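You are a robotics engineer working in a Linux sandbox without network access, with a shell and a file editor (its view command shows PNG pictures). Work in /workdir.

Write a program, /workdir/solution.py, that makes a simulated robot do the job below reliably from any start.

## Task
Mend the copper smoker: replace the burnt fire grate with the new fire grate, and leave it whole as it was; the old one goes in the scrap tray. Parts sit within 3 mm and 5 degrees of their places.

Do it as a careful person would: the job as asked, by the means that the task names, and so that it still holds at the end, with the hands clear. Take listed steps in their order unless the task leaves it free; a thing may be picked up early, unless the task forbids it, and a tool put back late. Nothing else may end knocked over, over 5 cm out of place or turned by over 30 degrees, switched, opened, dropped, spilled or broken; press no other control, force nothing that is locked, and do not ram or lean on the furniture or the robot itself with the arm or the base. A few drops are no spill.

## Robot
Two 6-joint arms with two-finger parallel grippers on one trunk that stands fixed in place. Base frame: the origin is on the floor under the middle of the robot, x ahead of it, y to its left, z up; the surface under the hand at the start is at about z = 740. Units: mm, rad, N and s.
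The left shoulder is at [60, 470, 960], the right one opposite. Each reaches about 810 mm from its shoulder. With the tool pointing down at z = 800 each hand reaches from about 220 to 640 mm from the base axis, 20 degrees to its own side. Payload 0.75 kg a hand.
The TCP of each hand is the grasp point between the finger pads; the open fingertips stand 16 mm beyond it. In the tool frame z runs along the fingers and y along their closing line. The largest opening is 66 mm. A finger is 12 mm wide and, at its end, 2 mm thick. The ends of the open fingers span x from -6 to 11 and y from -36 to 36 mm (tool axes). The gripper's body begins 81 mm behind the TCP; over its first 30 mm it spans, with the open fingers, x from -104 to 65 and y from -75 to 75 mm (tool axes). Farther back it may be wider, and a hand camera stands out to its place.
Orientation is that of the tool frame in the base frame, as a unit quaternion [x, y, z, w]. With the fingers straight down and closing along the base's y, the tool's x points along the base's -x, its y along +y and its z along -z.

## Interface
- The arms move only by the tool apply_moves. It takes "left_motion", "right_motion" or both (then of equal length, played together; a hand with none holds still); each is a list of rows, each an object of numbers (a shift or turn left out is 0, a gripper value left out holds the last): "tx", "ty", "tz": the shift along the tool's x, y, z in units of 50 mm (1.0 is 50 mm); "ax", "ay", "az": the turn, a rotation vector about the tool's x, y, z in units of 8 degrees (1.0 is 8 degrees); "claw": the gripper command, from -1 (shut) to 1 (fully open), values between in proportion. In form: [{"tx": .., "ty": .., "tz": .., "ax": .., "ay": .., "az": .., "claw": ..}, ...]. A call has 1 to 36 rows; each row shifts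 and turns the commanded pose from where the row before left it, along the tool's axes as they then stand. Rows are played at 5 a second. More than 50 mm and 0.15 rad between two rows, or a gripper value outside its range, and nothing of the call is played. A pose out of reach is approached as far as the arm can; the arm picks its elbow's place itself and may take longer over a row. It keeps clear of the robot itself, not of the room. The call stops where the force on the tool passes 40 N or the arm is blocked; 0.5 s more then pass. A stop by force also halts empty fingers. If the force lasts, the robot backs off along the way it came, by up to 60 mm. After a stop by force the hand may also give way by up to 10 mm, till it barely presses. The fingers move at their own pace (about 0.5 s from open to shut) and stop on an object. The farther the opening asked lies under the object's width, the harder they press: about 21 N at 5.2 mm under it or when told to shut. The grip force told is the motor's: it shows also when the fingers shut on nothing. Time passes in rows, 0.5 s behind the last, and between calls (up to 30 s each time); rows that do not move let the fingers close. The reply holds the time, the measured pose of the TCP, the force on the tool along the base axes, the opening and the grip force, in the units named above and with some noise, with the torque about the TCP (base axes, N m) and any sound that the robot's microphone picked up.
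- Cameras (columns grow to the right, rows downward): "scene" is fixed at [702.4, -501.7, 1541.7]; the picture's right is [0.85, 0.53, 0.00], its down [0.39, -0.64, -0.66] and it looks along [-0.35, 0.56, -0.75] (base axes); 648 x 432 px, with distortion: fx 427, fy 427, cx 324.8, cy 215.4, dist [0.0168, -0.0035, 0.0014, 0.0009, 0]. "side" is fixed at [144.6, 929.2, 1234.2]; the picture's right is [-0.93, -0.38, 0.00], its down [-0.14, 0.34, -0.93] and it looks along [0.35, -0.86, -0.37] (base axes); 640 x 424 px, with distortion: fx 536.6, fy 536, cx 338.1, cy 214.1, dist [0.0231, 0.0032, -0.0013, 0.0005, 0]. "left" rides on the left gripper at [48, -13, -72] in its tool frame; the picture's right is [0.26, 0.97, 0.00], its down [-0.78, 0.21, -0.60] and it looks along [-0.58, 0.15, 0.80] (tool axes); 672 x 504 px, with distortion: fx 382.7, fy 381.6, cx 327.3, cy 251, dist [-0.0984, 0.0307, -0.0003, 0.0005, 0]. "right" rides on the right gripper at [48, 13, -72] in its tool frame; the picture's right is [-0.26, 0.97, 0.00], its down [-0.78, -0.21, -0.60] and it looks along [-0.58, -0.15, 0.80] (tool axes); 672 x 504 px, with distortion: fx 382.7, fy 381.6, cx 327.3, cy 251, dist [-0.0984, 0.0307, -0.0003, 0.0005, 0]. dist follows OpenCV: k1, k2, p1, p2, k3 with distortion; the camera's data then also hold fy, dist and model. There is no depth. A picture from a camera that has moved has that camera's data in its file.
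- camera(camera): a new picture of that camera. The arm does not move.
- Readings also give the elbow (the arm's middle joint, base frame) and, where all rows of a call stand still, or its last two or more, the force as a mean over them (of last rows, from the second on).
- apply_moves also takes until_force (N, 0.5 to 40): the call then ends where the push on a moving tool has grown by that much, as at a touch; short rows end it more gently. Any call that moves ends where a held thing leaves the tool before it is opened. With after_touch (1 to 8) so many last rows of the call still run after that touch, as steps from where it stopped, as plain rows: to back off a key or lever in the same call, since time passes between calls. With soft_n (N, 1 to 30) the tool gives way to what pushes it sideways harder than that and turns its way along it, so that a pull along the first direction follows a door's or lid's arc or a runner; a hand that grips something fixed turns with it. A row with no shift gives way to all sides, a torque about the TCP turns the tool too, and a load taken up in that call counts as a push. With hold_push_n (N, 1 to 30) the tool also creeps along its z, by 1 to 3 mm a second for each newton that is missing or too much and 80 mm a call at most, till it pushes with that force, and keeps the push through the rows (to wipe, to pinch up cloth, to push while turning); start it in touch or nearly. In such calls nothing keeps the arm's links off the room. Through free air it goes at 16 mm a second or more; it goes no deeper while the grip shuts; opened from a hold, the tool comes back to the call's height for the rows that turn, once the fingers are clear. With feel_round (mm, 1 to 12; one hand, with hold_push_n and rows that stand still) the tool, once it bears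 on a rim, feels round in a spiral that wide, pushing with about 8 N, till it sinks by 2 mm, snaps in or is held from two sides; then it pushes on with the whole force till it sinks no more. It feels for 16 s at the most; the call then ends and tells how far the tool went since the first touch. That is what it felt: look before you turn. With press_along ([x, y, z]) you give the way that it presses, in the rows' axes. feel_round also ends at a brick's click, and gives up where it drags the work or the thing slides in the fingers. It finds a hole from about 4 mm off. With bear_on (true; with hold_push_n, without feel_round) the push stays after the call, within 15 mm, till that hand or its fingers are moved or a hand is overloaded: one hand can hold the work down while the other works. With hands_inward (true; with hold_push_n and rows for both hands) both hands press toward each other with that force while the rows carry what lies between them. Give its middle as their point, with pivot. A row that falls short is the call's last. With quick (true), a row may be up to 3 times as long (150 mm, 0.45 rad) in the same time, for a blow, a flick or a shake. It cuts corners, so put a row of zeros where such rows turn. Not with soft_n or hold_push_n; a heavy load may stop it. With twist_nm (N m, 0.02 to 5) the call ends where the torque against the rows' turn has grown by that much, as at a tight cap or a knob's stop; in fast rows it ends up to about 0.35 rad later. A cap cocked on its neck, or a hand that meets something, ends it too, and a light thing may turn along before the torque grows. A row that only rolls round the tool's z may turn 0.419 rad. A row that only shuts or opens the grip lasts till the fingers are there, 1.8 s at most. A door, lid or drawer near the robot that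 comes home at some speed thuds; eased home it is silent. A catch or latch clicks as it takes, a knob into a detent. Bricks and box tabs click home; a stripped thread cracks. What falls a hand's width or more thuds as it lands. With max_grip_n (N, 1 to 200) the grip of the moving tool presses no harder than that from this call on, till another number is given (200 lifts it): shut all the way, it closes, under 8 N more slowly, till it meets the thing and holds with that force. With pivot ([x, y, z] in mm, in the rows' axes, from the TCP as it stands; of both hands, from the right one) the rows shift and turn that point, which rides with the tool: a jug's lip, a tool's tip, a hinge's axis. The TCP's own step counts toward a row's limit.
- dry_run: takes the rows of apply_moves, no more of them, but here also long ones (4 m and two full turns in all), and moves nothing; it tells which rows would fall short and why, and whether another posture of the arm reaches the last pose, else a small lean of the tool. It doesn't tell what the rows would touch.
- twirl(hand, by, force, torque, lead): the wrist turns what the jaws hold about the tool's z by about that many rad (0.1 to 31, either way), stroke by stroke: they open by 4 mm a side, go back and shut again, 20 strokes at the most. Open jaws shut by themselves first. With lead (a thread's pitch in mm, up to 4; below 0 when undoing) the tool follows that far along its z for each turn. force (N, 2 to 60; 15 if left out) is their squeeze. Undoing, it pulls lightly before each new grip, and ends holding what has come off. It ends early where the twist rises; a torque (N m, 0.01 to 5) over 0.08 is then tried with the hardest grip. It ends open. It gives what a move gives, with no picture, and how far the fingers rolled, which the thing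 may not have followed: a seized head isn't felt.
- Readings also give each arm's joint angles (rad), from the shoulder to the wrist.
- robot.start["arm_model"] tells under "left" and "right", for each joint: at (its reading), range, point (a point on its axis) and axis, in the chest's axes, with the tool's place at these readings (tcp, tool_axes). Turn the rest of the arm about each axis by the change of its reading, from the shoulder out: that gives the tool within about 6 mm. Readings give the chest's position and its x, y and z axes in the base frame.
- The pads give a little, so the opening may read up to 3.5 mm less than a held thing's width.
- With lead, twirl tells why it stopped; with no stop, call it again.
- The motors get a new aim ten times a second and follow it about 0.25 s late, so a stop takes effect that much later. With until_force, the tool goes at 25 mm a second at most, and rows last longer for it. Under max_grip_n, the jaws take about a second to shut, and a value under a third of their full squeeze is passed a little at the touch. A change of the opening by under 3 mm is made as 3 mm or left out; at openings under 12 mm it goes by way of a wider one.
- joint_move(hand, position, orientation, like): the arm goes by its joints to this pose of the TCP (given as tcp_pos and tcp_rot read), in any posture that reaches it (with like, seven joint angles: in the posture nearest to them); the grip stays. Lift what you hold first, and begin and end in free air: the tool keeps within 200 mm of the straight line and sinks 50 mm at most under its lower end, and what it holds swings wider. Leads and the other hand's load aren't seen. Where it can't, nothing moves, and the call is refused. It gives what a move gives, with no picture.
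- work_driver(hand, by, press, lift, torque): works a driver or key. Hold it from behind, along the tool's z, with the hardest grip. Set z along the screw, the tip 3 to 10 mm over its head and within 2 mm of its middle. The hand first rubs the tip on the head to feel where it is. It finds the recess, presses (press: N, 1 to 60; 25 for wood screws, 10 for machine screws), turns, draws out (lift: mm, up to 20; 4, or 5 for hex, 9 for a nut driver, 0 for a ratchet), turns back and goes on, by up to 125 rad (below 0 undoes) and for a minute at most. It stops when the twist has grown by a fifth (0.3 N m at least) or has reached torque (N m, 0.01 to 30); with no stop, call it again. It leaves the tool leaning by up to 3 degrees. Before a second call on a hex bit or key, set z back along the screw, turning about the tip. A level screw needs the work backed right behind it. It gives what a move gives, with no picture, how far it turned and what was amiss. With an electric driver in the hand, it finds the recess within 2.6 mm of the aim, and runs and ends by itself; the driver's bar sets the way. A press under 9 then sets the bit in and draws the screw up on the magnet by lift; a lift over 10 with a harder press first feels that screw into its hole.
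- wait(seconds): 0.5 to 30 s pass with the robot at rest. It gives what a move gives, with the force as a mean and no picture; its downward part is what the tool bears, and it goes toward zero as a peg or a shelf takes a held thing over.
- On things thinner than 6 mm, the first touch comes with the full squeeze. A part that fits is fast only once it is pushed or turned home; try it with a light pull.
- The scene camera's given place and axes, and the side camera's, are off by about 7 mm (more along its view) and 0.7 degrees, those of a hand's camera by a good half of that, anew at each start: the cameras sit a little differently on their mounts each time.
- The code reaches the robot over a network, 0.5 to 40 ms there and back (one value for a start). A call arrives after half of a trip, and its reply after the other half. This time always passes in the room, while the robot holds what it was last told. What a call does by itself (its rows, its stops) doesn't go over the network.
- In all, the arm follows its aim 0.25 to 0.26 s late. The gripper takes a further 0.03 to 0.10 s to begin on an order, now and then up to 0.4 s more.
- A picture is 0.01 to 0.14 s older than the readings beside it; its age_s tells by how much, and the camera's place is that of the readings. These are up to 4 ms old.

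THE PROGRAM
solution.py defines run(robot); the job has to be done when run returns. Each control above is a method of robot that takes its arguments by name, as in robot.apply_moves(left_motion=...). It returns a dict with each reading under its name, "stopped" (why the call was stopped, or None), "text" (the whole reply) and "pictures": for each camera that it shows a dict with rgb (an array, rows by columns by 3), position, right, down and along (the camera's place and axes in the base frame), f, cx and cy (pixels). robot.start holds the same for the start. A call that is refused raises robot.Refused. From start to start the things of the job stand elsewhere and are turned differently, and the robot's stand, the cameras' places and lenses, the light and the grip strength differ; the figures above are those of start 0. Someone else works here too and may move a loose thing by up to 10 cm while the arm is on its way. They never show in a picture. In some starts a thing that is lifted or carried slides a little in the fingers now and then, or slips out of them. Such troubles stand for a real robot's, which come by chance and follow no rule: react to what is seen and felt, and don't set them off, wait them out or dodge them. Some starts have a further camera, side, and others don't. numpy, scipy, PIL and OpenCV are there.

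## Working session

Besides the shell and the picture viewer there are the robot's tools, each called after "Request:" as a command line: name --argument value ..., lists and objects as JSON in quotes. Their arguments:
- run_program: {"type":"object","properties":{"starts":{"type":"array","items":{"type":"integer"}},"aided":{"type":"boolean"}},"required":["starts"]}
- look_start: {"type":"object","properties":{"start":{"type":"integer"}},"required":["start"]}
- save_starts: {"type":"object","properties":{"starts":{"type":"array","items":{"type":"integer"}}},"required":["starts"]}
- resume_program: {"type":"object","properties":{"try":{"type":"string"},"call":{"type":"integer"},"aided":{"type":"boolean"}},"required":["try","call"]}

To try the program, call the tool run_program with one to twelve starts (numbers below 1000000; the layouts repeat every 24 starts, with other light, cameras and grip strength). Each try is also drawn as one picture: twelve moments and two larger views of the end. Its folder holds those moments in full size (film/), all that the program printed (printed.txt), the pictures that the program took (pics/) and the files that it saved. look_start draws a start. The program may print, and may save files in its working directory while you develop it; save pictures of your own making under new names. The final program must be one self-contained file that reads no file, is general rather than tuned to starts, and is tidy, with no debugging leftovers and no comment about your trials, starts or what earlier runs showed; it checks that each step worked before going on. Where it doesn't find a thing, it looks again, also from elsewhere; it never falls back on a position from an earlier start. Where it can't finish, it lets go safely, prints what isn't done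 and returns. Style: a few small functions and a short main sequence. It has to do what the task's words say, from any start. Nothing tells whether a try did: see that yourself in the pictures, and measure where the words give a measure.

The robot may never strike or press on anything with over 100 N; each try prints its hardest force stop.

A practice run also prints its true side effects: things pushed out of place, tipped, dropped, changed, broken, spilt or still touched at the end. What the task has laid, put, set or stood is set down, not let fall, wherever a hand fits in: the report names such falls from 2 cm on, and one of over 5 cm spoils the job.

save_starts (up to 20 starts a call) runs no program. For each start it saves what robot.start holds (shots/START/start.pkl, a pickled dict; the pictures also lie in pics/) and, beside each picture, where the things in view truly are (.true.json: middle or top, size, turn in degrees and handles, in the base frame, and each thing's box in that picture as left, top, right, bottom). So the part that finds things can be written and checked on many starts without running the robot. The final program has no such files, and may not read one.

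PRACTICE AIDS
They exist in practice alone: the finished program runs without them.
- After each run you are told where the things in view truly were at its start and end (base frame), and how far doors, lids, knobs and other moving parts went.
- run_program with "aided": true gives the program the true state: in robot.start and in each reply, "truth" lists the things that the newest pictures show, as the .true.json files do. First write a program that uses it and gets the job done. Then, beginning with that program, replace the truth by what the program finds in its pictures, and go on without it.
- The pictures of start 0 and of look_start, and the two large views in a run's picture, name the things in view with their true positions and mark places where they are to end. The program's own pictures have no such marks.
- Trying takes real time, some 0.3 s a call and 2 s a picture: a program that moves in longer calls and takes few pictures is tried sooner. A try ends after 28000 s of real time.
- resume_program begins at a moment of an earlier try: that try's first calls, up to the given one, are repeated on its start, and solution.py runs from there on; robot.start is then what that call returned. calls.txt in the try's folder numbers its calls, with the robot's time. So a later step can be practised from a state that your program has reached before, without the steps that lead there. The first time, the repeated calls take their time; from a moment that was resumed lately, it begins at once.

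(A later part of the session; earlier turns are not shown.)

View /workdir/v/a.png

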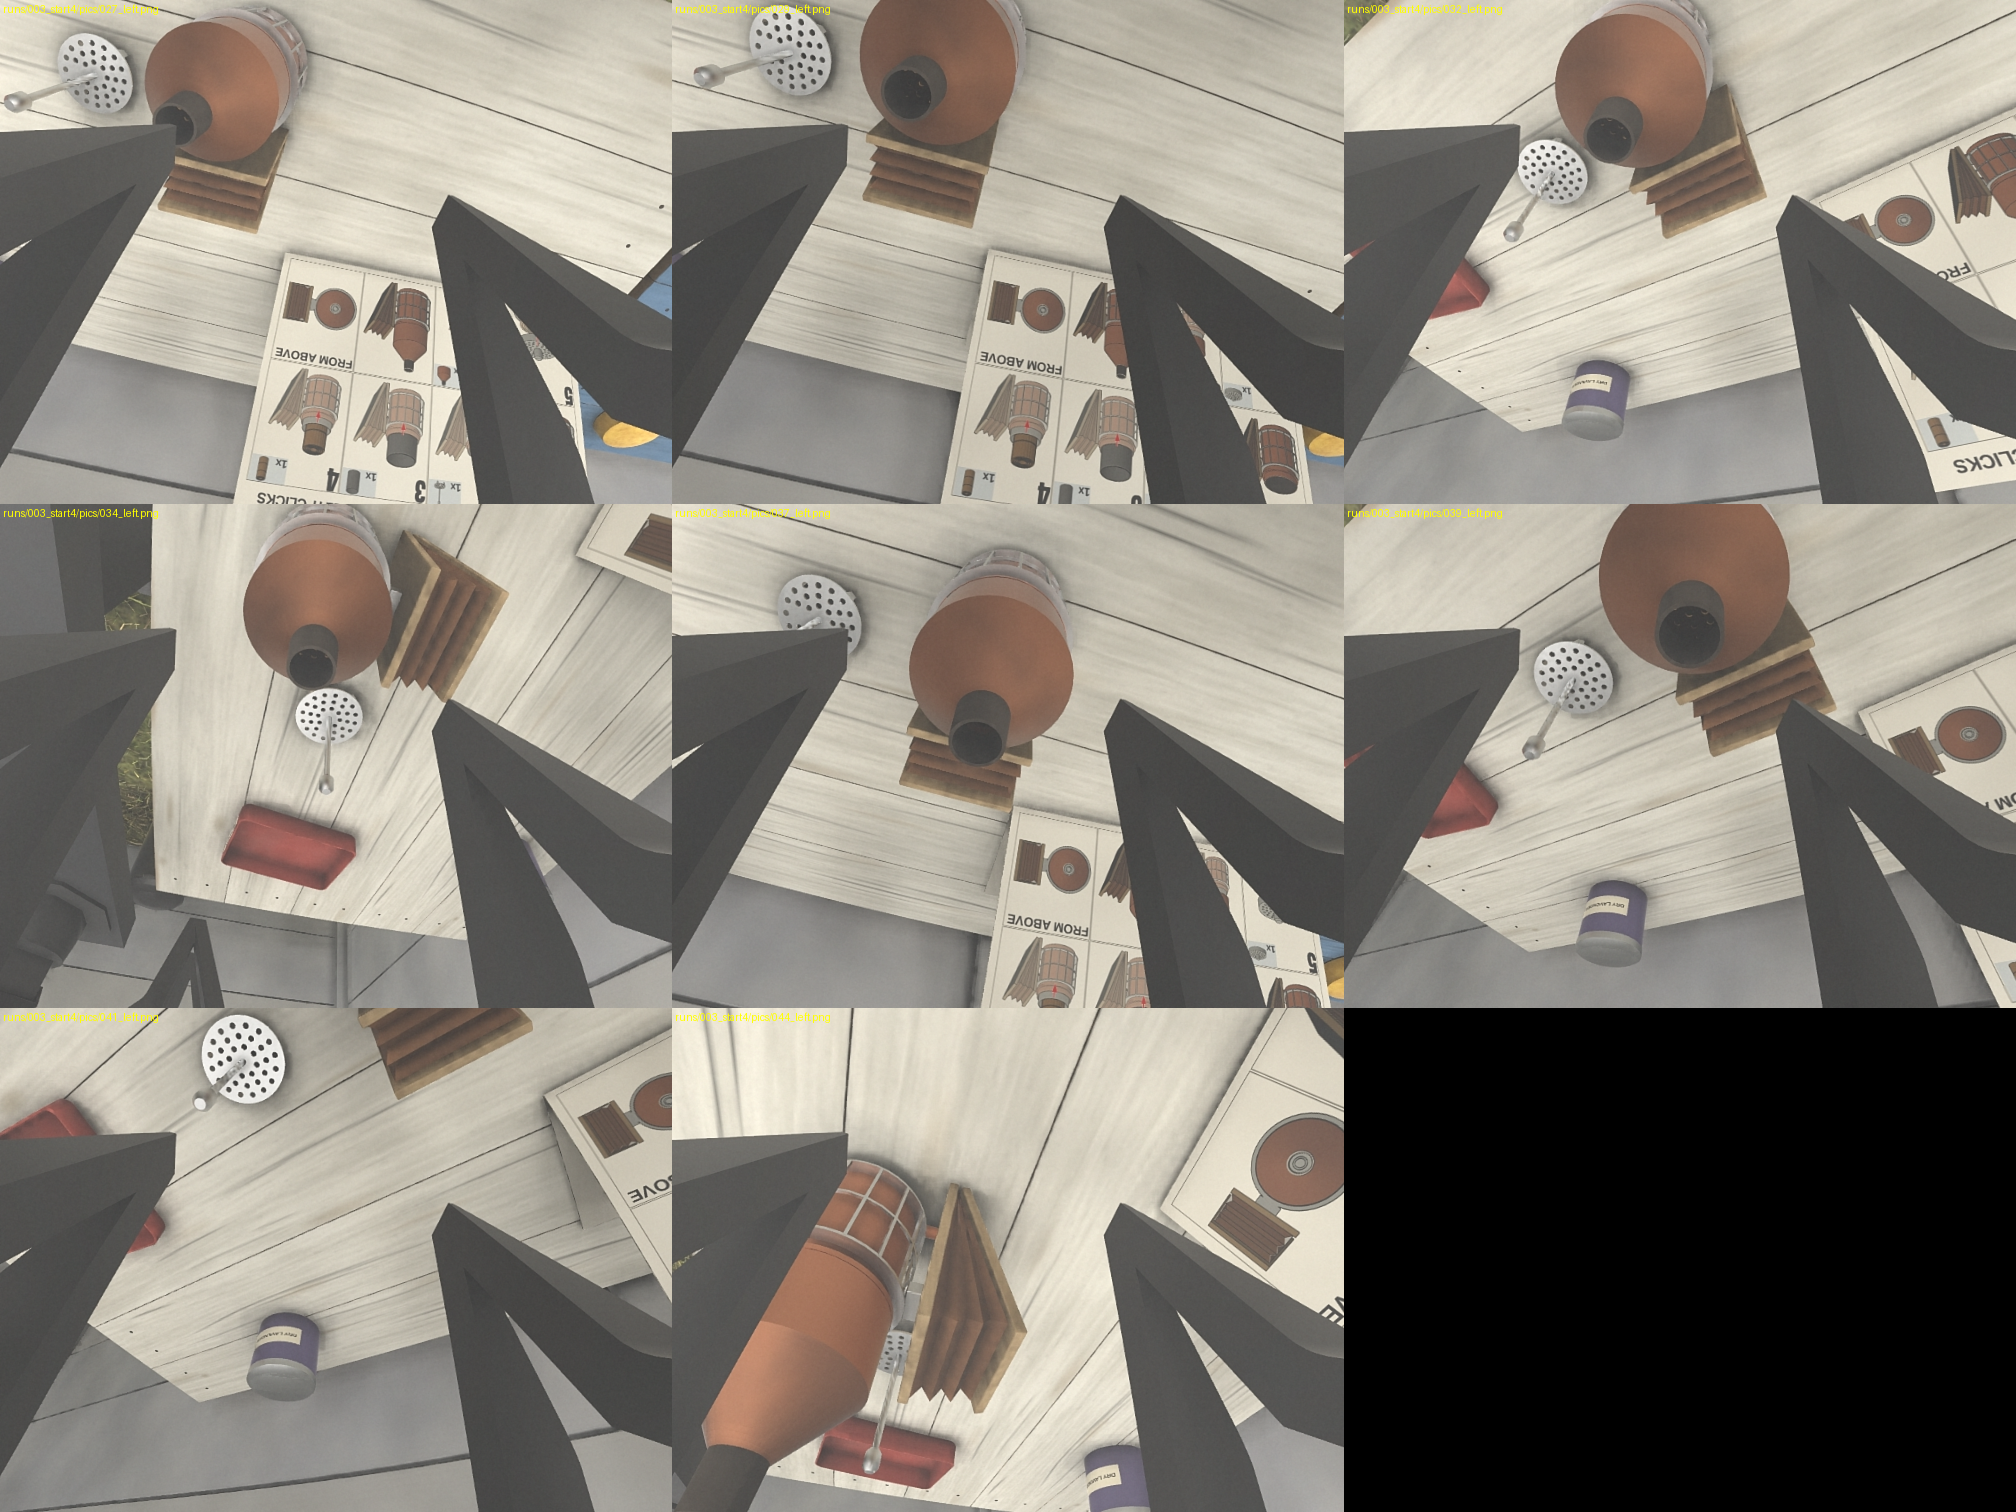

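```bash
cd /workdir; mkdir -p dev; cat > dev/x.py <<'E'
import numpy as np, pickle, time, os, sys
from scipy.spatial.transform import Rotation as Rot
def pose(r,h):
    return np.array(r[h+'_tcp_pos'],float), Rot.from_quat(r[h+'_tcp_rot']).as_matrix()
def down(yaw,pitch=0,roll=0):
    # pitch>0: fingers lean ahead (away from the camera side)
    return Rot.from_euler('ZYX',[yaw,-pitch,roll],degrees=True).as_matrix()@np.diag([-1.,1,-1])
def rows(p0,R0,p1,R1,step=30,ang=0.1):
    rv=Rot.from_matrix(R0.T@R1).as_rotvec()
    n=int(max(1,np.ceil(np.linalg.norm(p1-p0)/step),np.ceil(np.linalg.norm(rv)/ang)))
    out=[];R=R0
    for i in range(n):
        d=R.T@(p1-p0)/n/50; a=np.degrees(rv/n)/8
        out.append(dict(tx=d[0],ty=d[1],tz=d[2],ax=a[0],ay=a[1],az=a[2]))
        R=R@Rot.from_rotvec(rv/n).as_matrix()
    return [{k:float(v) for k,v in o.items()} for o in out]
class X:
    def __init__(s,robot):
        s.robot=robot; s.r=robot.start; s.log=[]; s.c={h:pose(s.r,h) for h in ('left','right')}
        s.truth={}; s.upd(s.r)
    def upd(s,r):
        for t in r.get('truth',[]):
            if 'centre' in t: s.truth[t['name']]=t
    def go(s,h,p,R=None,step=30,hold=1,claw=None,v=True,**k):
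        cp,cR=s.c[h]
        if R is None: R=cR
        p=np.array(p,float)
        rr=rows(cp,cR,p,R,step)+[{'tx':0.0} for _ in range(hold)]
        if claw is not None: rr[0]['claw']=claw
        for i in range(0,len(rr),36):
            r=s.robot.apply_moves(**{h+'_motion':rr[i:i+36]},**k)
            if r['stopped']: break
        s.c[h]=(p,R); s.r=r
        mp,mR=pose(r,h)
        extra={a:b for a,b in r.items() if not a.startswith(('left','right','chest','text','clock','pictures','truth','stopped'))}
        if v or r['stopped']: print(h,'cmd',p.round(1),'err',(mp-p).round(1),np.degrees(Rot.from_matrix(mR@R.T).as_rotvec()).round(2),r['stopped'],'F',r[h+'_ft_force'],r.get(h+'_mean force'),'w',r[h+'_gripper_width'],r[h+'_grasp_force'],r['clock'],extra)
        return r
    def fine(s,h,p,R,n=2):
        p=np.array(p,float)
        for i in range(n):
            mp,mR=pose(s.r,h); cp,cR=s.c[h]
            s.go(h,cp+(p-mp),R@mR.T@cR,v=i==n-1)
    def pic(s,cam,tag=''):
        r=s.robot.camera(camera=cam); s.upd(r)
        p=r['pictures'][cam]
        s.log.append(dict(cam=cam,tag=tag,pic=p,r={k:v for k,v in s.r.items() if k not in('pictures','text')},truth=r.get('truth'),c=dict(s.c)))
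        return p
    def save(s):
        pickle.dump(dict(log=s.log,start=s.robot.start),open('log.pkl','wb'))
E
cat > solution.py <<'E'
import sys; sys.path.insert(0,'/workdir/dev')
from x import *
def run(robot):
    x=X(robot)
    rng=np.random.default_rng(0)
    c=np.array(x.truth['smoker funnel top']['centre'][:2])
    x.go('right',[330,-330,1080],down(20))
    for h in ('left','right'):
        sg=1 if h=='left' else -1
        if h=='right': x.go('left',[300,480,1120],down(-10))
        for i in range(36):
            yaw=-sg*rng.uniform(-10,90)
            p=np.array([rng.uniform(300,470),(rng.uniform(60,280) if h=='left' else rng.uniform(-200,100)),rng.uniform(1020,1100)])
            pitch=rng.uniform(-22,5) if i%2 else 0
            roll=rng.uniform(-10,10) if i%2 else 0
            x.go(h,p,down(yaw,pitch,roll),hold=2)
            x.pic(h)
    x.save()
E
```

```text
(no output)
```

Request:
run_program --starts '[4,0]' --aided true

```text
start 4: the program ran to its end; ended at 176 s after 146 calls; force stops 0; side effects: none; picture: runs/004_start4/film.png
truly, at the start (base frame, mm): copper smoker middle [406.0, 158.0, 807.0], turned 0.0 degrees; new fire grate middle [424.0, -2.0, 810.0], turned 3.0 degrees; fuel cartridge middle [373.0, 158.0, 829.0], turned 0.0 degrees; spark screen middle [373.0, 158.0, 898.0], turned 0.0 degrees; smoker funnel top middle [373.0, 158.0, 905.0], turned 0.0 degrees; scrap tray top [434.0, -273.0, 744.0], turned -98.0 degrees; scrap tray middle [434.0, -273.0, 757.0], turned -98.0 degrees
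truly, at the end (base frame, mm): copper smoker middle [406.0, 158.0, 807.0], turned 0.0 degrees; new fire grate middle [424.0, -2.0, 810.0], turned 3.0 degrees; smoker funnel top middle [373.0, 158.0, 905.0], turned 0.0 degrees; scrap tray top [434.0, -273.0, 744.0], turned -98.0 degrees; scrap tray middle [434.0, -273.0, 757.0], turned -98.0 degrees; smoker leaflet middle [676.0, 450.0, 873.0], turned -86.0 degrees
.79, 6.15] w 66.0 0.1 133.9 {}
right cmd [ 466.9   53.1 1053.9] err [ -73.7 -132.9   21.4] [-2.01 -2.41 -7.3 ] None F [-6.4, -7.5, -4.1] [-9.1, -10.62, -6.21] w 66.0 0.1 136.4 {}
right cmd [ 428.1   74.2 1058.1] err [ -73.3 -128.7   15.8] [-1.79 -2.12 -7.23] None F [-10.8, -16.6, -10.5] [-11.23, -17.25, -10.44] w 66.0 0.0 138.6 {}
right cmd [ 419.3 -111.8 1081.4] err [ -96.8 -121.9   16.6] [-2.72 -1.44 -7.22] None F [7.3, 9.2, 5.3] [6.8, 9.12, 5.87] w 66.0 0.2 140.9 {}
right cmd [ 312.5  -57.1 1054.3] err [ -88.7 -113.1    9.5] [-3.26 -2.03 -7.21] None F [6.1, 9.4, 4.6] [5.29, 9.84, 4.68] w 66.0 0.0 143.7 {}
right cmd [ 399.7 -163.2 1094.7] err [-106.1 -122.2   14. ] [-2.91 -1.24 -7.07] None F [-0.8, 0.6, -7.6] [-0.24, 0.23, -6.36] w 66.0 0.1 145.6 {}
right cmd [ 399.2 -187.9 1076.9] err [-105.2 -121.2   20.1] [-2.42 -1.57 -7.66] None F [7.9, 4.5, 4.3] [7.78, 4.95, 5.62] w 66.0 0.0 148.3 {}
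right cmd [ 440.4  -40.4 1085.1] err [ -92.7 -129.6   20.5] [-2.   -2.34 -7.05] None F [-7.6, -11.2, -8.5] [-7.1, -9.22, -7.75] w 66.0 0.1 150.5 {}
right cmd [ 366.6   25.9 1055.1] err [ -79.7 -122.8   13.7] [-2.27 -2.32 -6.99] None F [-5.9, -11.8, -6.5] [-6.34, -11.95, -7.06] w 66.0 0.0 152.8 {}
right cmd [ 321.7   17.8 1042.4] err [ -80.5 -116.6   12.9] [-2.35 -2.68 -7.41] None F [-6.6, -13.8, -6.9] [-7.31, -12.83, -6.73] w 66.0 0.1 155.4 {}
right cmd [ 382.4   69.6 1026.9] err [ -74.6 -126.8   15. ] [-2.53 -1.96 -7.39] None F [-3.1, -7.0, -1.0] [-6.73, -12.5, -5.1] w 66.0 0.0 157.1 {}
right cmd [ 355.8 -147.4 1074. ] err [-102.9 -112.3   15.3] [-2.47 -1.84 -7.03] None F [5.4, 8.3, 3.8] [5.68, 8.48, 3.64] w 66.0 0.1 159.7 {}
right cmd [ 333.9  -46.3 1021.9] err [ -89.5 -118.7   20.9] [-1.82 -2.43 -7.28] None F [0.5, -0.5, 3.1] [0.38, 0.95, 4.13] w 66.0 0.0 161.6 {}
right cmd [ 450.2   36.8 1064.5] err [ -85.8 -134.5   15.1] [-1.7  -2.56 -3.74] None F [-3.9, -3.9, -1.0] None w 66.0 0.1 164.9 {}
right cmd [ 421.2   15.  1071.7] err [ -85.6 -131.    -2.9] [-3.66 -1.21 -4.43] None F [-0.9, -0.2, -5.0] [5.58, 6.35, 1.31] w 66.0 0.0 166.7 {}
right cmd [ 312.5 -126.1 1066. ] err [ -95.7 -119.5    7.9] [-2.32 -2.52 -4.58] None F [6.3, 8.4, 2.4] [5.9, 8.14, 3.25] w 66.0 0.1 169.8 {}
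right cmd [ 325.8  -23.  1075.7] err [ -91.8 -126.2   11. ] [-2.12 -2.62 -4.71] None F [-3.4, -9.4, -4.8] [-4.15, -9.24, -5.74] w 66.0 0.1 172.2 {}
right cmd [ 353.1   14.8 1092.1] err [ -88.6 -126.5   11.3] [-1.73 -2.96 -3.79] None F [-9.1, -14.1, -10.0] [-8.67, -13.12, -9.85] w 66.0 0.1 175.9 {}

start 0: the program ran to its end; ended at 176 s after 146 calls; force stops 0; side effects: none; picture: runs/004_start0/film.png
truly, at the start (base frame, mm): copper smoker middle [449.0, 131.0, 807.0], turned -14.0 degrees; new fire grate middle [640.0, 37.0, 810.0], turned -177.0 degrees; smoker funnel top middle [417.0, 139.0, 905.0], turned -14.0 degrees; scrap tray top [436.0, -190.0, 744.0], turned -81.0 degrees; scrap tray middle [436.0, -190.0, 757.0], turned -81.0 degrees; smoker leaflet middle [669.0, 363.0, 873.0], turned -88.0 degrees
truly, at the end (base frame, mm): copper smoker middle [449.0, 131.0, 807.0], turned -14.0 degrees; new fire grate middle [640.0, 37.0, 810.0], turned -177.0 degrees; smoker funnel top middle [417.0, 139.0, 905.0], turned -14.0 degrees; scrap tray top [436.0, -190.0, 744.0], turned -81.0 degrees; scrap tray middle [436.0, -190.0, 757.0], turned -81.0 degrees
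0 0.1 133.7 {}
right cmd [ 466.9   53.1 1053.9] err [ -76.7 -136.3   17.3] [-1.93 -3.71 -9.14] None F [-11.7, -13.4, -9.0] [-10.34, -11.09, -7.17] w 66.0 0.1 136.3 {}
right cmd [ 428.1   74.2 1058.1] err [ -75.1 -128.9   16.1] [-1.79 -3.1  -9.15] None F [-10.3, -16.3, -9.0] [-9.74, -15.09, -8.51] w 66.0 0.0 138.4 {}
right cmd [ 419.3 -111.8 1081.4] err [-103.8 -120.    13. ] [-2.35 -2.68 -9.02] None F [6.9, 8.3, 4.6] [6.15, 8.46, 4.35] w 66.0 0.1 140.8 {}
right cmd [ 312.5  -57.1 1054.3] err [ -92.3 -107.7    6.3] [-2.95 -3.26 -9.08] None F [5.6, 10.0, 3.3] [4.94, 8.95, 4.09] w 66.0 0.0 143.5 {}
right cmd [ 399.7 -163.2 1094.7] err [-112.5 -117.6   10.1] [-2.32 -2.76 -9.05] None F [0.5, 1.1, -5.3] [0.4, 0.98, -5.28] w 66.0 0.0 145.4 {}
right cmd [ 399.2 -187.9 1076.9] err [-115.3 -118.4   16.5] [-2.03 -2.59 -9.47] None F [5.8, 5.1, 5.5] [6.65, 4.91, 4.89] w 66.0 0.0 148.2 {}
right cmd [ 440.4  -40.4 1085.1] err [ -96.1 -131.8   18.8] [-1.61 -3.33 -8.81] None F [-7.7, -9.0, -6.9] [-5.49, -7.68, -6.35] w 66.0 0.1 150.3 {}
right cmd [ 366.6   25.9 1055.1] err [ -80.8 -121.3   13.9] [-1.85 -3.56 -8.93] None F [-5.2, -9.1, -3.9] [-4.86, -10.03, -4.75] w 66.0 0.0 152.7 {}
right cmd [ 321.7   17.8 1042.4] err [ -79.6 -113.2    9.8] [-1.67 -3.62 -9.48] None F [-6.1, -11.3, -6.1] [-6.56, -11.04, -5.81] w 66.0 0.0 155.2 {}
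right cmd [ 382.4   69.6 1026.9] err [ -74.2 -124.3   13.2] [-2.08 -3.01 -9.21] None F [-6.1, -11.6, -5.8] [-6.47, -12.16, -4.81] w 66.0 0.0 156.9 {}
right cmd [ 355.8 -147.4 1074. ] err [-106.7 -109.8   12.6] [-1.9  -3.15 -9.03] None F [4.4, 7.3, 2.0] [4.74, 7.53, 2.53] w 66.0 0.1 159.5 {}
right cmd [ 333.9  -46.3 1021.9] err [ -89.1 -115.7   17.6] [-1.34 -4.16 -9.57] None F [0.8, 0.4, 4.6] [0.98, 0.63, 4.1] w 66.0 0.0 161.4 {}
right cmd [ 450.2   36.8 1064.5] err [ -81.1 -131.7   17.5] [-1.44 -3.54 -8.87] None F [-9.8, -9.2, -6.7] [-9.22, -8.99, -5.85] w 66.0 0.0 165.2 {}
right cmd [ 421.2   15.  1071.7] err [ -82.5 -123.5    5.2] [-2.83 -2.43 -9.17] None F [9.4, 12.9, 6.0] [10.05, 12.64, 5.97] w 66.0 0.0 166.9 {}
right cmd [ 312.5 -126.1 1066. ] err [-102.  -104.9    8.1] [-2.18 -3.49 -9.6 ] None F [7.2, 7.8, 4.4] [5.51, 6.95, 2.28] w 66.0 0.0 170.0 {}
right cmd [ 325.8  -23.  1075.7] err [ -89.8 -112.9   11.9] [-1.92 -3.21 -9.3 ] None F [-4.6, -9.2, -5.0] [-3.54, -8.33, -4.45] w 66.0 0.0 172.4 {}
right cmd [ 353.1   14.8 1092.1] err [ -85.4 -114.3   13.3] [-1.68 -3.64 -8.72] None F [-7.9, -12.8, -8.2] [-7.71, -11.99, -8.5] w 66.0 0.1 176.1 {}
```

```bash
cd /workdir; cut -c1-170 runs/004_start4/printed.txt | sed -n '1,12p;36,50p'
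```

```text
right cmd [ 330. -330. 1080.] err [ 0.5  1.4 -1.8] [0.41 0.31 0.04] None F [9.1, 6.2, 3.2] None w 66.0 0.0 2.8 {}
left cmd [ 345.9   69.  1021.3] err [-1.6  1.9  1. ] [-0.1  -0.2   0.21] None F [-7.6, 12.1, -4.9] [-7.61, 11.39, -5.08] w 66.0 0.0 5.7 {}
left cmd [ 455.2  193.5 1078.4] err [-2.2 -0.8  4.7] [-0.5  -0.17  0.15] None F [-12.9, 10.9, -8.9] [-12.25, 9.9, -7.63] w 66.0 0.1 7.9 {}
left cmd [ 300.5  248.6 1022.7] err [ 2.2 -0.6 -4.3] [ 0.7   0.77 -0.02] None F [8.0, -5.9, 2.3] [7.3, -5.41, 2.52] w 66.0 0.1 10.0 {}
left cmd [ 329.9  249.9 1063.3] err [-2.4 -1.1  0.1] [-0.39 -0.19 -0.21] None F [-6.4, 6.4, -4.2] [-6.56, 5.64, -4.34] w 66.0 0.1 11.5 {}
left cmd [ 321.1  207.5 1071.8] err [ 2.6 -1.6 -7.1] [0.64 0.84 0.06] None F [6.5, -5.8, 1.9] [7.55, -7.11, 3.8] w 66.0 0.1 15.1 {}
left cmd [ 365.2  279.4 1098.5] err [ 1.3 -1.8 -7.4] [0.71 1.43 0.3 ] None F [1.0, -1.8, -4.8] [0.21, -1.17, -4.76] w 66.0 0.0 18.2 {}
left cmd [ 366.1   89.7 1077.7] err [-0.3 -0.2  2.2] [-0.06 -0.1   0.02] None F [-10.0, 13.1, -8.7] [-8.96, 11.65, -7.79] w 66.0 0.0 20.6 {}
left cmd [ 352.7  166.9 1091.2] err [ 2.4 -4.2 -8.4] [ 0.88  0.9  -0.12] None F [9.5, -9.1, 5.3] [8.75, -8.85, 4.91] w 66.0 0.2 22.1 {}
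left cmd [ 354.7  190.7 1047. ] err [ 0.7 -1.5 -9.3] [ 0.66  1.21 -0.03] None F [9.1, -9.2, 3.7] [8.66, -8.79, 3.13] w 66.0 0.1 23.5 {}
left cmd [ 451.3  110.  1069.9] err [-36.   32.9 -11.3] [-7.14 -4.4  -7.05] None F [3.0, -3.0, 4.3] None w 66.0 0.1 24.9 {}
left cmd [ 340.7  252.8 1024.7] err [-15.3  37.9 -39.2] [-6.27 -3.49 -6.31] None F [7.4, -6.5, 2.1] [6.79, -5.27, 1.64] w 66.0 0.1 27.4 {}
left cmd [ 469.1  129.5 1034.6] err [-36.1  31.1 -11.2] [-7.62 -4.81 -7.23] None F [-10.7, 7.6, -5.4] [-9.72, 7.48, -4.7] w 66.0 0.1 79.8 {}
left cmd [ 438.1  206.9 1096.7] err [-26.   40.9 -34.6] [-7.06 -3.55 -6.66] None F [9.5, -5.8, 3.6] [9.53, -6.28, 3.23] w 66.0 0.1 82.8 {}
left cmd [ 300.  480. 1120.] err [  5.9  57.2 -77.2] [-8.56 -4.32 -6.83] None F [5.4, 1.4, 1.7] None w 66.0 0.0 85.9 {}
right cmd [ 342.  -157.6 1073.6] err [-1.3 -3.   4.7] [ 0.69 -0.33 -0.29] None F [-8.5, -10.6, -8.1] [-7.99, -8.88, -7.1] w 66.0 0.0 88.9 {}
right cmd [ 328.4  -81.3 1092.8] err [ 0.4 -1.4  9.7] [ 0.82 -0.75  0.03] None F [-4.5, -7.4, -4.0] [-7.25, -10.62, -6.49] w 66.0 0.0 90.4 {}
right cmd [ 389.4  -43.  1027.1] err [-1.6 -0.6  7.6] [ 0.58 -0.07  0.23] None F [-8.2, -9.0, -2.6] [-8.59, -10.62, -3.86] w 66.0 0.0 93.3 {}
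right cmd [ 397.1 -198.1 1081.8] err [ 3.1  2.9 -7.2] [-0.22  0.55 -0.1 ] None F [10.8, 7.9, 4.3] [11.56, 8.64, 4.43] w 66.0 0.1 97.1 {}
right cmd [ 331.9    1.8 1035.6] err [ 1.5 -7.6  8.7] [ 0.83 -0.66  2.16] None F [-3.1, -4.8, -0.2] None w 66.0 0.2 100.0 {}
right cmd [ 402.4   88.7 1025.8] err [-69.6 -94.3  14.9] [  1.51  -9.98 -23.15] None F [-1.5, -3.1, 0.0] None w 66.0 0.1 100.8 {}
right cmd [ 366.  -181.1 1078.1] err [-178.4  -56.9  -13.5] [  1.49 -10.09 -23.12] None F [4.1, 8.4, 3.9] [4.02, 7.25, 3.67] w 66.0 0.0 103.9 {}
right cmd [ 367.2   62.1 1057.8] err [-83.5 -77.    8.2] [  1.94 -10.08 -22.71] None F [-6.4, -14.9, -8.3] [-5.96, -13.6, -6.87] w 66.0 0.0 106.7 {}
right cmd [ 321.7 -177.9 1025.6] err [-164.   -37.7  -18.7] [  1.46 -10.19 -23.55] None F [2.6, 8.7, 2.2] [2.95, 8.35, 2.01] w 66.0 0.0 110.6 {}
right cmd [ 407.8  -51.  1033.1] err [-129.1  -83.2    6.5] [  1.86  -9.92 -22.79] None F [-6.1, -10.6, -4.8] [-5.02, -9.08, -4.93] w 66.0 0.1 112.8 {}
right cmd [ 378.3  -47.8 1083.2] err [-130.   -72.6  -11.1] [ -0.03  -9.95 -22.81] None F [0.9, -0.1, -6.1] [0.3, -0.37, -6.02] w 66.0 0.0 114.3 {}
right cmd [ 398.4 -140.8 1084.7] err [-169.3  -69.9   -5.5] [  1.35  -9.73 -22.49] None F [4.9, 7.7, 5.9] [4.43, 7.66, 5.2] w 66.0 0.2 117.6 {}
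```

```bash
cd /workdir; cat > dev/geo.py <<'E'
import numpy as np, cv2, pickle
from scipy.spatial.transform import Rotation as Rot
def camR(p):
    R=np.array([p['right'],p['down'],p['along']]).T
    u,_,v=np.linalg.svd(R); return u@v
def K(p): return np.array([[p['f'],0,p['cx']],[0,p.get('fy',p['f']),p['cy']],[0,0,1.]])
def norm(p,uv):
    return cv2.undistortPointsIter(np.asarray(uv,float).reshape(-1,1,2),K(p),np.array(p['dist'],float),None,None,(3,30,1e-9)).reshape(-1,2)
def projc(p,Xc):
    x=Xc[...,0]/Xc[...,2]; y=Xc[...,1]/Xc[...,2]; k1,k2,p1,p2,k3=p['dist']
    r=x*x+y*y; g=1+k1*r+k2*r*r+k3*r**3
    return np.stack([p['f']*(x*g+2*p1*x*y+p2*(r+2*x*x))+p['cx'],p['fy']*(y*g+p1*(r+2*y*y)+2*p2*x*y)+p['cy']],-1)
def proj(p,X,C=None,R=None):
    if C is None: C,R=p['position'],camR(p)
    return projc(p,(np.asarray(X,float)-C)@R)
def fk(m,q,chest=np.array([0,0,960.])):
    R=np.eye(3); t=np.zeros(3); axes=[];pts=[]
    for i in range(7):
        a=np.array(m['axis'][i]); c=np.array(m['point'][i])
        if not a.any(): axes.append(np.zeros(3)); pts.append(R@c+t+chest); continue
        a=a/np.linalg.norm(a)
        axes.append(R@a); pts.append(R@c+t+chest)
        Ri=Rot.from_rotvec(a*(q[i]-m['at'][i])).as_matrix()
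        t=t+R@(c-Ri@c); R=R@Ri
    T=np.array(m['tool_axes']).T
    u,_,v=np.linalg.svd(T)
    return R@np.array(m['tcp'])+t+chest, R@u@v, np.array(axes), np.array(pts)
def fingermask(imgs):
    g=np.array([cv2.GaussianBlur(cv2.cvtColor(i,cv2.COLOR_RGB2GRAY),(0,0),1.5) for i in imgs])
    m=(np.percentile(g,85,axis=0)<110).astype(np.uint8)
    return cv2.dilate(m,np.ones((13,13),np.uint8))
E
cat > dev/ba.py <<'E'
import sys; sys.path.insert(0,'/workdir/dev')
from geo import *
from scipy.optimize import least_squares
from scipy.sparse import lil_matrix
run,h=sys.argv[1],sys.argv[2]
D=pickle.load(open(run+'/log.pkl','rb'))
L=[l for l in D['log'] if l['cam']==h]
m=D['start']['arm_model'][h]
e=[]
for l in L:
    p,R,_,_=fk(m,l['r'][h+'_joint angles'])
    e.append(p-l['r'][h+'_tcp_pos'])
print('fk err',np.std(e,0).round(2),np.mean(e,0).round(2))
mask=1-fingermask([l['pic']['rgb'] for l in L])
sift=cv2.SIFT_create(1500,contrastThreshold=0.012,edgeThreshold=12)
F=[]
for l in L:
    g=cv2.cvtColor(l['pic']['rgb'],cv2.COLOR_RGB2GRAY)
    k,d=sift.detectAndCompute(g,mask)
    d=np.sqrt(d/d.sum(1,keepdims=True))
    uv=np.array([a.pt for a in k])-0.25
    F.append((uv,norm(l['pic'],uv),d.astype(np.float32)))
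bf=cv2.BFMatcher()
par={}
def find(a):
    while par.setdefault(a,a)!=a: par[a]=par[par[a]]; a=par[a]
    return a
for i in range(len(L)):
  for j in range(i):
    ms=[a for a,b in bf.knnMatch(F[i][2],F[j][2],k=2) if a.distance<0.7*b.distance]
    if len(ms)<15: continue
    a=np.array([x.queryIdx for x in ms]); b=np.array([x.trainIdx for x in ms])
    Ri,Rj=camR(L[i]['pic']),camR(L[j]['pic']); t=L[i]['pic']['position']-L[j]['pic']['position']
    E,inl=cv2.findEssentialMat(F[i][1][a],F[j][1][b],np.eye(3),cv2.RANSAC,0.999,0.8/380)
    if inl is None or inl.sum()<15: continue
    for x,y in zip(a[inl[:,0]>0],b[inl[:,0]>0]): par[find((i,x))]=find((j,y))
tr={}
for a in list(par): tr.setdefault(find(a),[]).append(a)
tr=[t for t in tr.values() if len(t)>=3 and len({i for i,_ in t})==len(t)]
C0=np.array([l['pic']['position'] for l in L]); R0=np.array([camR(l['pic']) for l in L])
X=[];obs=[]
for t in tr:
    A=np.zeros((3,3));b=np.zeros(3);ds=[]
    for i,k in t:
        d=R0[i]@np.r_[F[i][1][k],1]; d/=np.linalg.norm(d); P=np.eye(3)-np.outer(d,d); A+=P; b+=P@C0[i]; ds.append(d)
    if np.linalg.eigvalsh(A)[0]<0.005*len(t)/3: continue
    x=np.linalg.solve(A,b)
    er=[np.linalg.norm(proj(L[i]['pic'],x)-F[i][0][k]) for i,k in t]
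    if max(er)>30 or x[2]<600 or min(((x-C0[i])@R0[i])[2] for i,k in t)<50: continue
    for i,k in t: obs.append((i,len(X),*F[i][1][k]))
    X.append(x)
X=np.array(X);obs=np.array(obs)
print(len(X),len(obs),np.bincount(obs[:,0].astype(int)))
def skew(v):
    S=np.zeros(v.shape[:-1]+(3,3)); S[...,0,1]=-v[...,2];S[...,0,2]=v[...,1];S[...,1,0]=v[...,2];S[...,1,2]=-v[...,0];S[...,2,0]=-v[...,1];S[...,2,1]=v[...,0]; return S
import scipy.sparse as sp, scipy.sparse.linalg as spl
C=C0.copy();R=R0.copy(); ci=obs[:,0].astype(int); pi=obs[:,1].astype(int); n=len(L)
for it in range(40):
    d=X[pi]-C[ci]; Xc=np.einsum('ni,nij->nj',d,R[ci]); r=(Xc[:,:2]/Xc[:,2:]-obs[:,2:])*380
    Jp=np.zeros((len(r),2,3)); Jp[:,0,0]=Jp[:,1,1]=1/Xc[:,2]; Jp[:,:,2]=-Xc[:,:2]/Xc[:,2:]**2; Jp*=380
    JX=Jp@R[ci].transpose(0,2,1); Jc=np.concatenate([-JX,JX@skew(d)],2)
    s=max(0.4,8*0.7**it); w=1/np.sqrt(1+(r**2).sum(1)/s**2)/0.4
    rowi=np.arange(2*len(r)).reshape(-1,2,1)
    J=sp.coo_matrix((np.r_[(Jc*w[:,None,None]).ravel(),(JX*w[:,None,None]).ravel()],(np.r_[np.broadcast_to(rowi,Jc.shape).ravel(),np.broadcast_to(rowi,JX.shape).ravel()],np.r_[np.broadcast_to((ci*6)[:,None,None]+np.arange(6),Jc.shape).ravel(),np.broadcast_to((6*n+pi*3)[:,None,None]+np.arange(3),JX.shape).ravel()])),shape=(2*len(r),6*n+3*len(X))).tocsr()
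    pw=np.r_[np.tile([1/15**2]*3+[1/0.2**2]*3,n),np.full(3*len(X),1e-6)]
    pr=np.r_[np.c_[C-C0,Rot.from_matrix(R@R0.transpose(0,2,1)).as_rotvec()].ravel(),np.zeros(3*len(X))]
    dx=-spl.spsolve((J.T@J+sp.diags(pw)).tocsc(),J.T@(r*w[:,None]).ravel()+pw*pr)
    dc=dx[:6*n].reshape(n,6); C+=dc[:,:3]; R=Rot.from_rotvec(dc[:,3:]).as_matrix()@R; X+=dx[6*n:].reshape(-1,3)
er=np.linalg.norm(r,axis=1); print('med err',np.median(er),(er<1).mean())
pickle.dump(dict(C=C,R=R,X=X,obs=obs,er=er),open(run+f'/ba_{h}.pkl','wb'))
# table plane
good=np.array([np.median(er[pi==k])<0.7 for k in range(len(X))])
P=X[good&(np.abs(X[:,2]-740)<50)]
best=None;rng=np.random.default_rng(0)
for _ in range(2000):
    s=P[rng.choice(len(P),3,replace=False)]; nn=np.cross(s[1]-s[0],s[2]-s[0]); nn/=np.linalg.norm(nn)+1e-9
    if abs(nn[2])<0.98: continue
    inl=np.abs((P-s[0])@nn)<1.5
    if best is None or inl.sum()>best.sum(): best=inl
co=np.linalg.lstsq(np.c_[P[best,:2]-[400,100],np.ones(best.sum())],P[best,2],rcond=None)[0]
print('plane',best.sum(),np.degrees(co[:2]),co[2])
for i,l in enumerate(L):
    print(i,np.round(l['r'][h+'_tcp_pos']),(C[i]-C0[i]).round(1),np.degrees(Rot.from_matrix(R[i]@R0[i].T).as_rotvec()).round(2),(ci==i).sum())
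E
time python3 dev/ba.py runs/004_start4 left
```

```text
fk err [0.28 0.24 0.31] [ 0.01  0.   -0.06]
1457 8024 [186 259 178 224 165 232 243 286 282 280 147 236 209 308 272 273 227 304
 197 220 193 230  88 162 188 156 245 198 198 324 236 116 246 230 262 224]
med err 0.2622742828284429 0.8146809571286141
plane 335 [0.15837537 2.45737792] 737.7991097098175
0 [ 344.   71. 1022.] [-1.1  0.1 -6.3] [-1.2   1.15  0.55] 186
1 [ 453.  193. 1083.] [ 2.2 -1.5 -3.6] [-1.34  0.2  -0.49] 259
2 [ 303.  248. 1018.] [-1.3 -1.8 -0.7] [-1.44  0.37  1.16] 178
3 [ 328.  249. 1063.] [-0.8 -0.8 -3.1] [-1.49  0.37  0.53] 224
4 [ 324.  206. 1065.] [-4.   4.5 -0.1] [-1.41  0.48  0.67] 165
5 [ 366.  278. 1091.] [ 0.7 -0.5  0.2] [-1.54 -0.17  0.2 ] 232
6 [ 366.   90. 1080.] [-0.1 -1.6 -5.7] [-1.29  0.91 -0.11] 243
7 [ 355.  163. 1083.] [-0.6 -1.  -2.2] [-1.42  0.53  0.41] 286
8 [ 355.  189. 1038.] [-0.2  0.5 -2.4] [-1.47  0.43  0.82] 282
9 [ 415.  143. 1059.] [0.7 3.7 2.7] [-2.9  -1.29 -0.42] 280
10 [325. 291. 986.] [-0.3 -1.4  3.2] [-1.35 -0.39  1.66] 147
11 [ 295.  208. 1058.] [-1.6  0.5 -1.4] [-1.42  0.29  1.31] 236
12 [ 293.  128. 1051.] [-1.   0.4 -2.3] [-1.28  1.23  0.79] 209
13 [ 373.  144. 1088.] [-0.9  0.9 -3.4] [-1.45  0.36  0.57] 308
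14 [ 425.  190. 1070.] [ 1.3 -1.9 -0.5] [-1.52  0.03  0.41] 272
15 [ 347.  239. 1069.] [ 1.  -1.4  2.3] [-1.52  0.01  0.82] 273
16 [ 352.  219. 1062.] [-0.2 -4.   0.9] [-1.53  0.2   0.79] 227
17 [ 398.  254. 1071.] [ 0.5  2.6 -1.7] [-1.52 -0.18  0.27] 304
18 [ 422.   99. 1089.] [-0.9 -5.8 -4.4] [-1.42  0.53 -0.26] 197
19 [ 422.  123. 1079.] [-1.1 -5.7 -2.7] [-1.55  0.5   0.12] 220
20 [ 316.  280. 1056.] [ 0.3 -0.9  2.8] [-1.52 -0.17  0.95] 193
21 [ 358.  201. 1076.] [-1.5  2.8 -3.3] [-1.43  0.21  0.49] 230
22 [285. 259. 984.] [-0.5 -0.   2.1] [-1.33  0.17  1.62] 88
23 [369. 297. 996.] [ 1.4 -0.9  3.3] [-1.28 -0.84  1.77] 162
24 [ 358.  309. 1026.] [1.5 2.4 4.3] [-1.42 -0.76  1.26] 188
25 [ 324.  296. 1006.] [-0.9  3.5  0.4] [-1.29 -0.7   1.76] 156
26 [ 372.  275. 1027.] [ 1.2 -0.2  2.5] [-1.46 -0.49  1.21] 245
27 [ 350.  280. 1035.] [1.2 2.4 3.9] [-1.44 -0.5   1.25] 198
28 [ 378.  279. 1005.] [1.7 1.1 2.8] [-1.43 -0.56  1.44] 198
29 [ 412.  111. 1079.] [2.2 1.1 7.9] [-3.46 -1.54 -0.82] 324
30 [ 323.  128. 1045.] [-3.5  4.3 -2.5] [-1.27  0.88  0.86] 236
31 [ 403.  300. 1000.] [3.  4.3 4. ] [-1.13 -1.2   1.91] 116
32 [ 340.  219. 1062.] [0.1 0.2 1. ] [-1.49  0.22  0.83] 246
33 [ 312.  175. 1068.] [-1.  -4.6 -0.2] [-1.46  0.82  0.74] 230
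34 [ 433.  161. 1023.] [ 1.5  3.  -1.4] [-1.55  0.16  0.86] 262
35 [ 412.  248. 1062.] [ 0.7 -4.3  3.4] [-1.54 -0.33  0.79] 224
real	1m46.592s
user	1m59.039s
sys	0m2.966s
```

```bash
cd /workdir; export OMP_NUM_THREADS=1 OPENBLAS_NUM_THREADS=1; sed -i 's/for it in range(40)/for it in range(25)/; s/^for i,l in enumerate(L):/for i,l in enumerate(L[:0]):/' dev/ba.py; (python3 dev/ba.py runs/004_start4 right; python3 dev/ba.py runs/004_start0 right) > /tmp/o1 & python3 dev/ba.py runs/004_start0 left; wait; cat /tmp/o1
cat > dev/kin.py <<'E'
import sys; sys.path.insert(0,'/workdir/dev')
from geo import *
from scipy.optimize import least_squares
np.set_printoptions(suppress=True,linewidth=200,precision=2)
J6=[0,1,3,4,5,6]
def load(run,h):
    D=pickle.load(open(run+'/log.pkl','rb')); B=pickle.load(open(run+f'/ba_{h}.pkl','rb'))
    L=[l for l in D['log'] if l['cam']==h]; m=D['start']['arm_model'][h]
    X=B['X'];pi=B['obs'][:,1].astype(int);er=B['er']
    good=np.array([np.median(er[pi==k])<0.7 for k in range(len(X))])
    P=X[good&(np.abs(X[:,2]-740)<50)]
    best=None;rng=np.random.default_rng(0)
    for _ in range(2000):
        s=P[rng.choice(len(P),3,replace=False)]; nn=np.cross(s[1]-s[0],s[2]-s[0]); nn/=np.linalg.norm(nn)+1e-9
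        if abs(nn[2])<0.98: continue
        inl=np.abs((P-s[0])@nn)<1.2
        if best is None or inl.sum()>best.sum(): best=inl
    P=P[best]; c=P.mean(0); n=np.linalg.svd(P-c)[2][2]; n*=np.sign(n[2])
    G=Rot.align_vectors([[0,0,1]],[n])[0].as_matrix()
    C=(B['C']-c)@G.T+[c[0],c[1],740]; R=G@B['R']
    ok=[i for i,l in enumerate(L) if l['r'].get(h+'_mean force') is not None and (B['obs'][:,0]==i).sum()>60]
    return [L[i] for i in ok],C[ok],R[ok],m
def tau(m,q):
    p,R,ax,pts=fk(m,q)
    ms=[(1.3,(pts[1]+pts[3])/2,1),(1.0,(pts[3]+pts[4])/2,3),(0.45,(pts[4]+pts[5])/2,4),(0.4,pts[6],5),(0.8,p-R[:,2]*120,6)]
    return np.array([sum(np.dot(ax[j],np.cross((c-pts[j])/1000,[0,0,-9.81*w])) for w,c,l in ms if l>=j) for j in range(7)])
if __name__=='__main__':
  for run in sys.argv[1:]:
   for h in('left','right'):
    L,C,R,m=load(run,h)
    Q=np.array([l['r'][h+'_joint angles'] for l in L]); T=np.array([tau(m,q) for q in Q])
    A=[fk(m,q) for q in Q]
    def model(x,use):
        out=[]
        G=Rot.from_rotvec([0,0,x[0]/57.3]).as_matrix()
        for i,l in enumerate(L):
            dq=np.zeros(7); dq[J6]=x[4:10]
            if 'sag' in use: dq[J6]+=x[16:22]*T[i][J6]
            if 'gain' in use: dq[J6]+=x[22:28]*(Q[i]-Q.mean(0))[J6]
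            p0,R0=A[i][:2]; p1,R1,_,_=fk(m,Q[i]+np.radians(dq))
            dR=R1@R0.T; pt=np.array(l['r'][h+'_tcp_pos']); Rc=camR(l['pic'])
            c=pt+p1-p0+dR@(l['pic']['position']-pt+R0@x[10:13]); Rc=dR@Rot.from_rotvec(R0@np.radians(x[13:16])).as_matrix()@Rc
            o=np.array([400,100,740])
            Ct=o+G@(C[i]-o)*(1+x[3]/100)+[x[1],x[2],0]
            out.append(np.r_[Ct-c,np.degrees(Rot.from_matrix(G@R[i]@Rc.T).as_rotvec())])
        return np.array(out)
    sig=np.r_[2,20,20,3,[3]*6,[4]*3,[.5]*3,[1]*6,[2]*6]
    for use in ([],['sag'],['gain'],['sag','gain']):
        r=least_squares(lambda x:np.r_[(model(x,use)/[.5,.5,.5,.1,.1,.1]).ravel(),x/sig],np.zeros(28),loss='soft_l1')
        x=r.x
        print(run,h,len(L),use,'res',model(x,use).std(0),'\n   g',x[:4],'dq',x[4:10],'cam',x[10:16],'sag',x[16:22],'gain',x[22:28])
    print('tau',T.mean(0),T.std(0))
E
python3 dev/kin.py runs/004_start4 runs/004_start0
```

```text
fk err [0.25 0.21 0.33] [0.03 0.06 0.1 ]
1158 6059 [105 262 107 167 142 275 159 177 156 189  94 128  89 165 219 177 198 279
 127 148 227 165  66 110 225  89 165 233 163 191 136 164 221 144 175 222]
med err 0.21911541715640778 0.8346261759366232
plane 142 [2.29985249 0.49739899] 756.7435059008124
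fk err [0.3  0.21 0.31] [ 0.09 -0.09 -0.08]
1053 5587 [230 225 133 153 174 170  70 118  82 197 200 128 111 189 189 153 197 105
 184 206 182 148 139  46 185 175 136 172 179 121 168 119 114 156 230 103]
med err 0.25793752575758344 0.7954179344907821
plane 204 [ 0.39720332 -1.36672883] 758.9003335527105
fk err [0.26 0.23 0.35] [ 0.08  0.04 -0.  ]
874 4597 [182 209  97 116 189 183  43  69  83 187 183  72 103 144 168 158 189  99
 122 190 181 130  79  39 134 161  84 102 196 100 135  39  68 110 192  61]
med err 0.28415777210810134 0.7705025016314988
plane 103 [1.88052432 2.16325439] 747.623093803302
runs/004_start4 left 34 [] res [0.27 0.26 0.31 0.04 0.04 0.05] 
   g [  0.2    8.24 -21.03  -0.24] dq [-0.75  0.05 -0.09  3.22 -2.09  0.07] cam [-4.34  5.52  4.9   0.09 -0.1  -0.03] sag [0. 0. 0. 0. 0. 0.] gain [0. 0. 0. 0. 0. 0.]
runs/004_start4 left 34 ['sag'] res [0.26 0.27 0.28 0.04 0.04 0.05] 
   g [  0.18   8.26 -21.14  -0.24] dq [-0.74  0.15  0.45  3.22 -2.11  0.06] cam [-4.29  5.55  4.7   0.09 -0.11 -0.03] sag [ 0.   -0.01 -0.1   0.01  0.02 -0.  ] gain [0. 0. 0. 0. 0. 0.]
runs/004_start4 left 34 ['gain'] res [0.26 0.27 0.3  0.03 0.04 0.05] 
   g [  0.2    8.74 -21.41  -0.19] dq [-0.74  0.17 -0.24  3.22 -2.07  0.07] cam [-4.33  5.56  4.63  0.09 -0.1  -0.03] sag [-0. -0. -0.  0. -0.  0.] gain [-0.07  0.06  0.14 -0.    0.13  0.02]
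runs/004_start4 left 34 ['sag', 'gain'] res [0.25 0.27 0.28 0.04 0.04 0.05] 
   g [  0.19   8.75 -21.47  -0.2 ] dq [-0.74  0.37  0.14  3.22 -2.07  0.07] cam [-4.29  5.58  4.6   0.09 -0.11 -0.03] sag [ 0.   -0.02 -0.07 -0.04  0.17 -0.  ] gain [-0.08  0.24  0.17 -0.04  0.2   0.02]
tau [ 0.    8.53  0.    5.59 -0.06  0.05  0.  ] [0.   1.92 0.   0.15 0.09 0.13 0.  ]
runs/004_start4 right 31 [] res [0.87 0.98 1.6  0.23 0.13 0.18] 
   g [ 0.29  3.91 21.55  2.01] dq [-0.14  0.68  0.81  1.72 -3.72  0.02] cam [ 1.96 -0.19  7.66  0.29  0.06  0.01] sag [0. 0. 0. 0. 0. 0.] gain [0. 0. 0. 0. 0. 0.]
runs/004_start4 right 31 ['sag'] res [0.84 0.97 1.56 0.23 0.13 0.18] 
   g [ 0.29  4.02 21.63  2.02] dq [-0.14  0.69 -0.63  1.68 -3.67  0.03] cam [ 1.9  -0.19  7.88  0.27  0.06  0.01] sag [ 0.    0.    0.25  0.31 -0.14 -0.  ] gain [0. 0. 0. 0. 0. 0.]
runs/004_start4 right 31 ['gain'] res [0.71 0.75 1.49 0.23 0.13 0.16] 
   g [ 0.25  4.89 23.54  2.81] dq [-0.14  0.83  0.16  1.75 -3.19  0.04] cam [ 2.31 -0.05  6.64  0.31  0.02  0.01] sag [ 0.  0. -0. -0.  0.  0.] gain [ 0.31  0.83  0.93 -0.13  0.58  0.06]
runs/004_start4 right 31 ['sag', 'gain'] res [0.66 0.62 1.31 0.24 0.13 0.15] 
   g [ 0.36  3.84 25.31  2.97] dq [ 0.04  0.77 -0.97  1.72 -3.    0.09] cam [2.37 0.08 6.34 0.29 0.05 0.02] sag [ 0.    0.02  0.15 -0.01  1.47 -0.  ] gain [ 0.31  1.01  1.43 -0.11  1.67  0.06]
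tau [ 0.    9.2   0.    5.47  0.05 -0.04 -0.  ] [0.   2.62 0.   0.2  0.1  0.12 0.  ]
runs/004_start0 left 34 [] res [0.56 1.06 1.15 0.1  0.09 0.16] 
   g [  1.25 -23.07  -5.28   0.76] dq [0.01 0.09 1.43 1.93 0.56 2.43] cam [ 4.1  -3.51  6.29  0.36 -0.08 -0.01] sag [0. 0. 0. 0. 0. 0.] gain [0. 0. 0. 0. 0. 0.]
runs/004_start0 left 34 ['sag'] res [0.55 0.92 1.04 0.09 0.09 0.17] 
   g [  1.23 -21.65  -5.27   0.72] dq [-0.11  0.72  1.04  1.98  0.53  2.28] cam [ 4.1  -3.46  5.76  0.34 -0.11 -0.01] sag [-0.   -0.04  0.03  0.45 -0.05  0.01] gain [0. 0. 0. 0. 0. 0.]
runs/004_start0 left 34 ['gain'] res [0.46 0.92 1.   0.08 0.11 0.14] 
   g [  1.28 -20.22  -6.34   1.21] dq [-0.11  0.61  0.68  1.91  0.82  2.35] cam [ 4.28 -3.23  5.07  0.38 -0.11 -0.02] sag [-0.  0. -0. -0. -0. -0.] gain [-0.04  0.3   0.75 -0.46  0.63  0.03]
runs/004_start0 left 34 ['sag', 'gain'] res [0.34 0.84 0.94 0.09 0.11 0.14] 
   g [  1.36 -18.45  -6.61   1.34] dq [-0.21  2.22 -0.68  1.93  1.02  2.34] cam [ 4.41 -3.03  5.56  0.36 -0.11 -0.02] sag [-0.   -0.16  0.14  0.05  1.45  0.01] gain [-0.08  2.22  1.45 -0.37  1.77  0.03]
tau [ 0.    8.48  0.    5.6  -0.05  0.05 -0.  ] [0.   1.92 0.   0.15 0.09 0.13 0.  ]
runs/004_start0 right 30 [] res [1.09 0.95 1.25 0.1  0.36 0.1 ] 
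   g [  0.67   1.1  -13.61   1.16] dq [ 1.77  1.66 -0.56 -3.9   1.01  2.46] cam [ 5.04 -0.1  -3.25  0.14  0.09  0.06] sag [0. 0. 0. 0. 0. 0.] gain [0. 0. 0. 0. 0. 0.]
runs/004_start0 right 30 ['sag'] res [0.95 0.89 0.96 0.16 0.34 0.1 ] 
   g [  0.26   5.06 -16.13   1.59] dq [ 1.35  0.84 -3.79 -3.95  1.19  2.41] cam [ 5.3  -0.09 -3.25  0.13  0.15  0.07] sag [ 0.    0.07  0.58  0.53 -0.7   0.  ] gain [0. 0. 0. 0. 0. 0.]
runs/004_start0 right 30 ['gain'] res [0.85 0.8  0.96 0.09 0.33 0.11] 
   g [  0.78   0.49 -11.96   1.54] dq [ 1.84  1.86 -1.08 -3.93  1.33  2.38] cam [ 5.82  0.1  -3.73  0.12  0.09  0.06] sag [ 0. -0. -0. -0.  0. -0.] gain [-0.68  0.79  0.66 -0.84  0.16 -0.11]
runs/004_start0 right 30 ['sag', 'gain'] res [0.86 0.79 0.89 0.11 0.33 0.11] 
   g [  0.72   1.02 -12.25   1.59] dq [ 1.79  1.46 -2.22 -3.95  1.31  2.4 ] cam [ 5.81  0.12 -3.88  0.13  0.1   0.06] sag [ 0.    0.04  0.22  0.31 -0.33  0.  ] gain [-0.64  0.5   0.6  -0.49  0.13 -0.1 ]
tau [ 0.    9.34  0.    5.48  0.05 -0.03 -0.  ] [0.   2.52 0.   0.19 0.1  0.11 0.  ]
```

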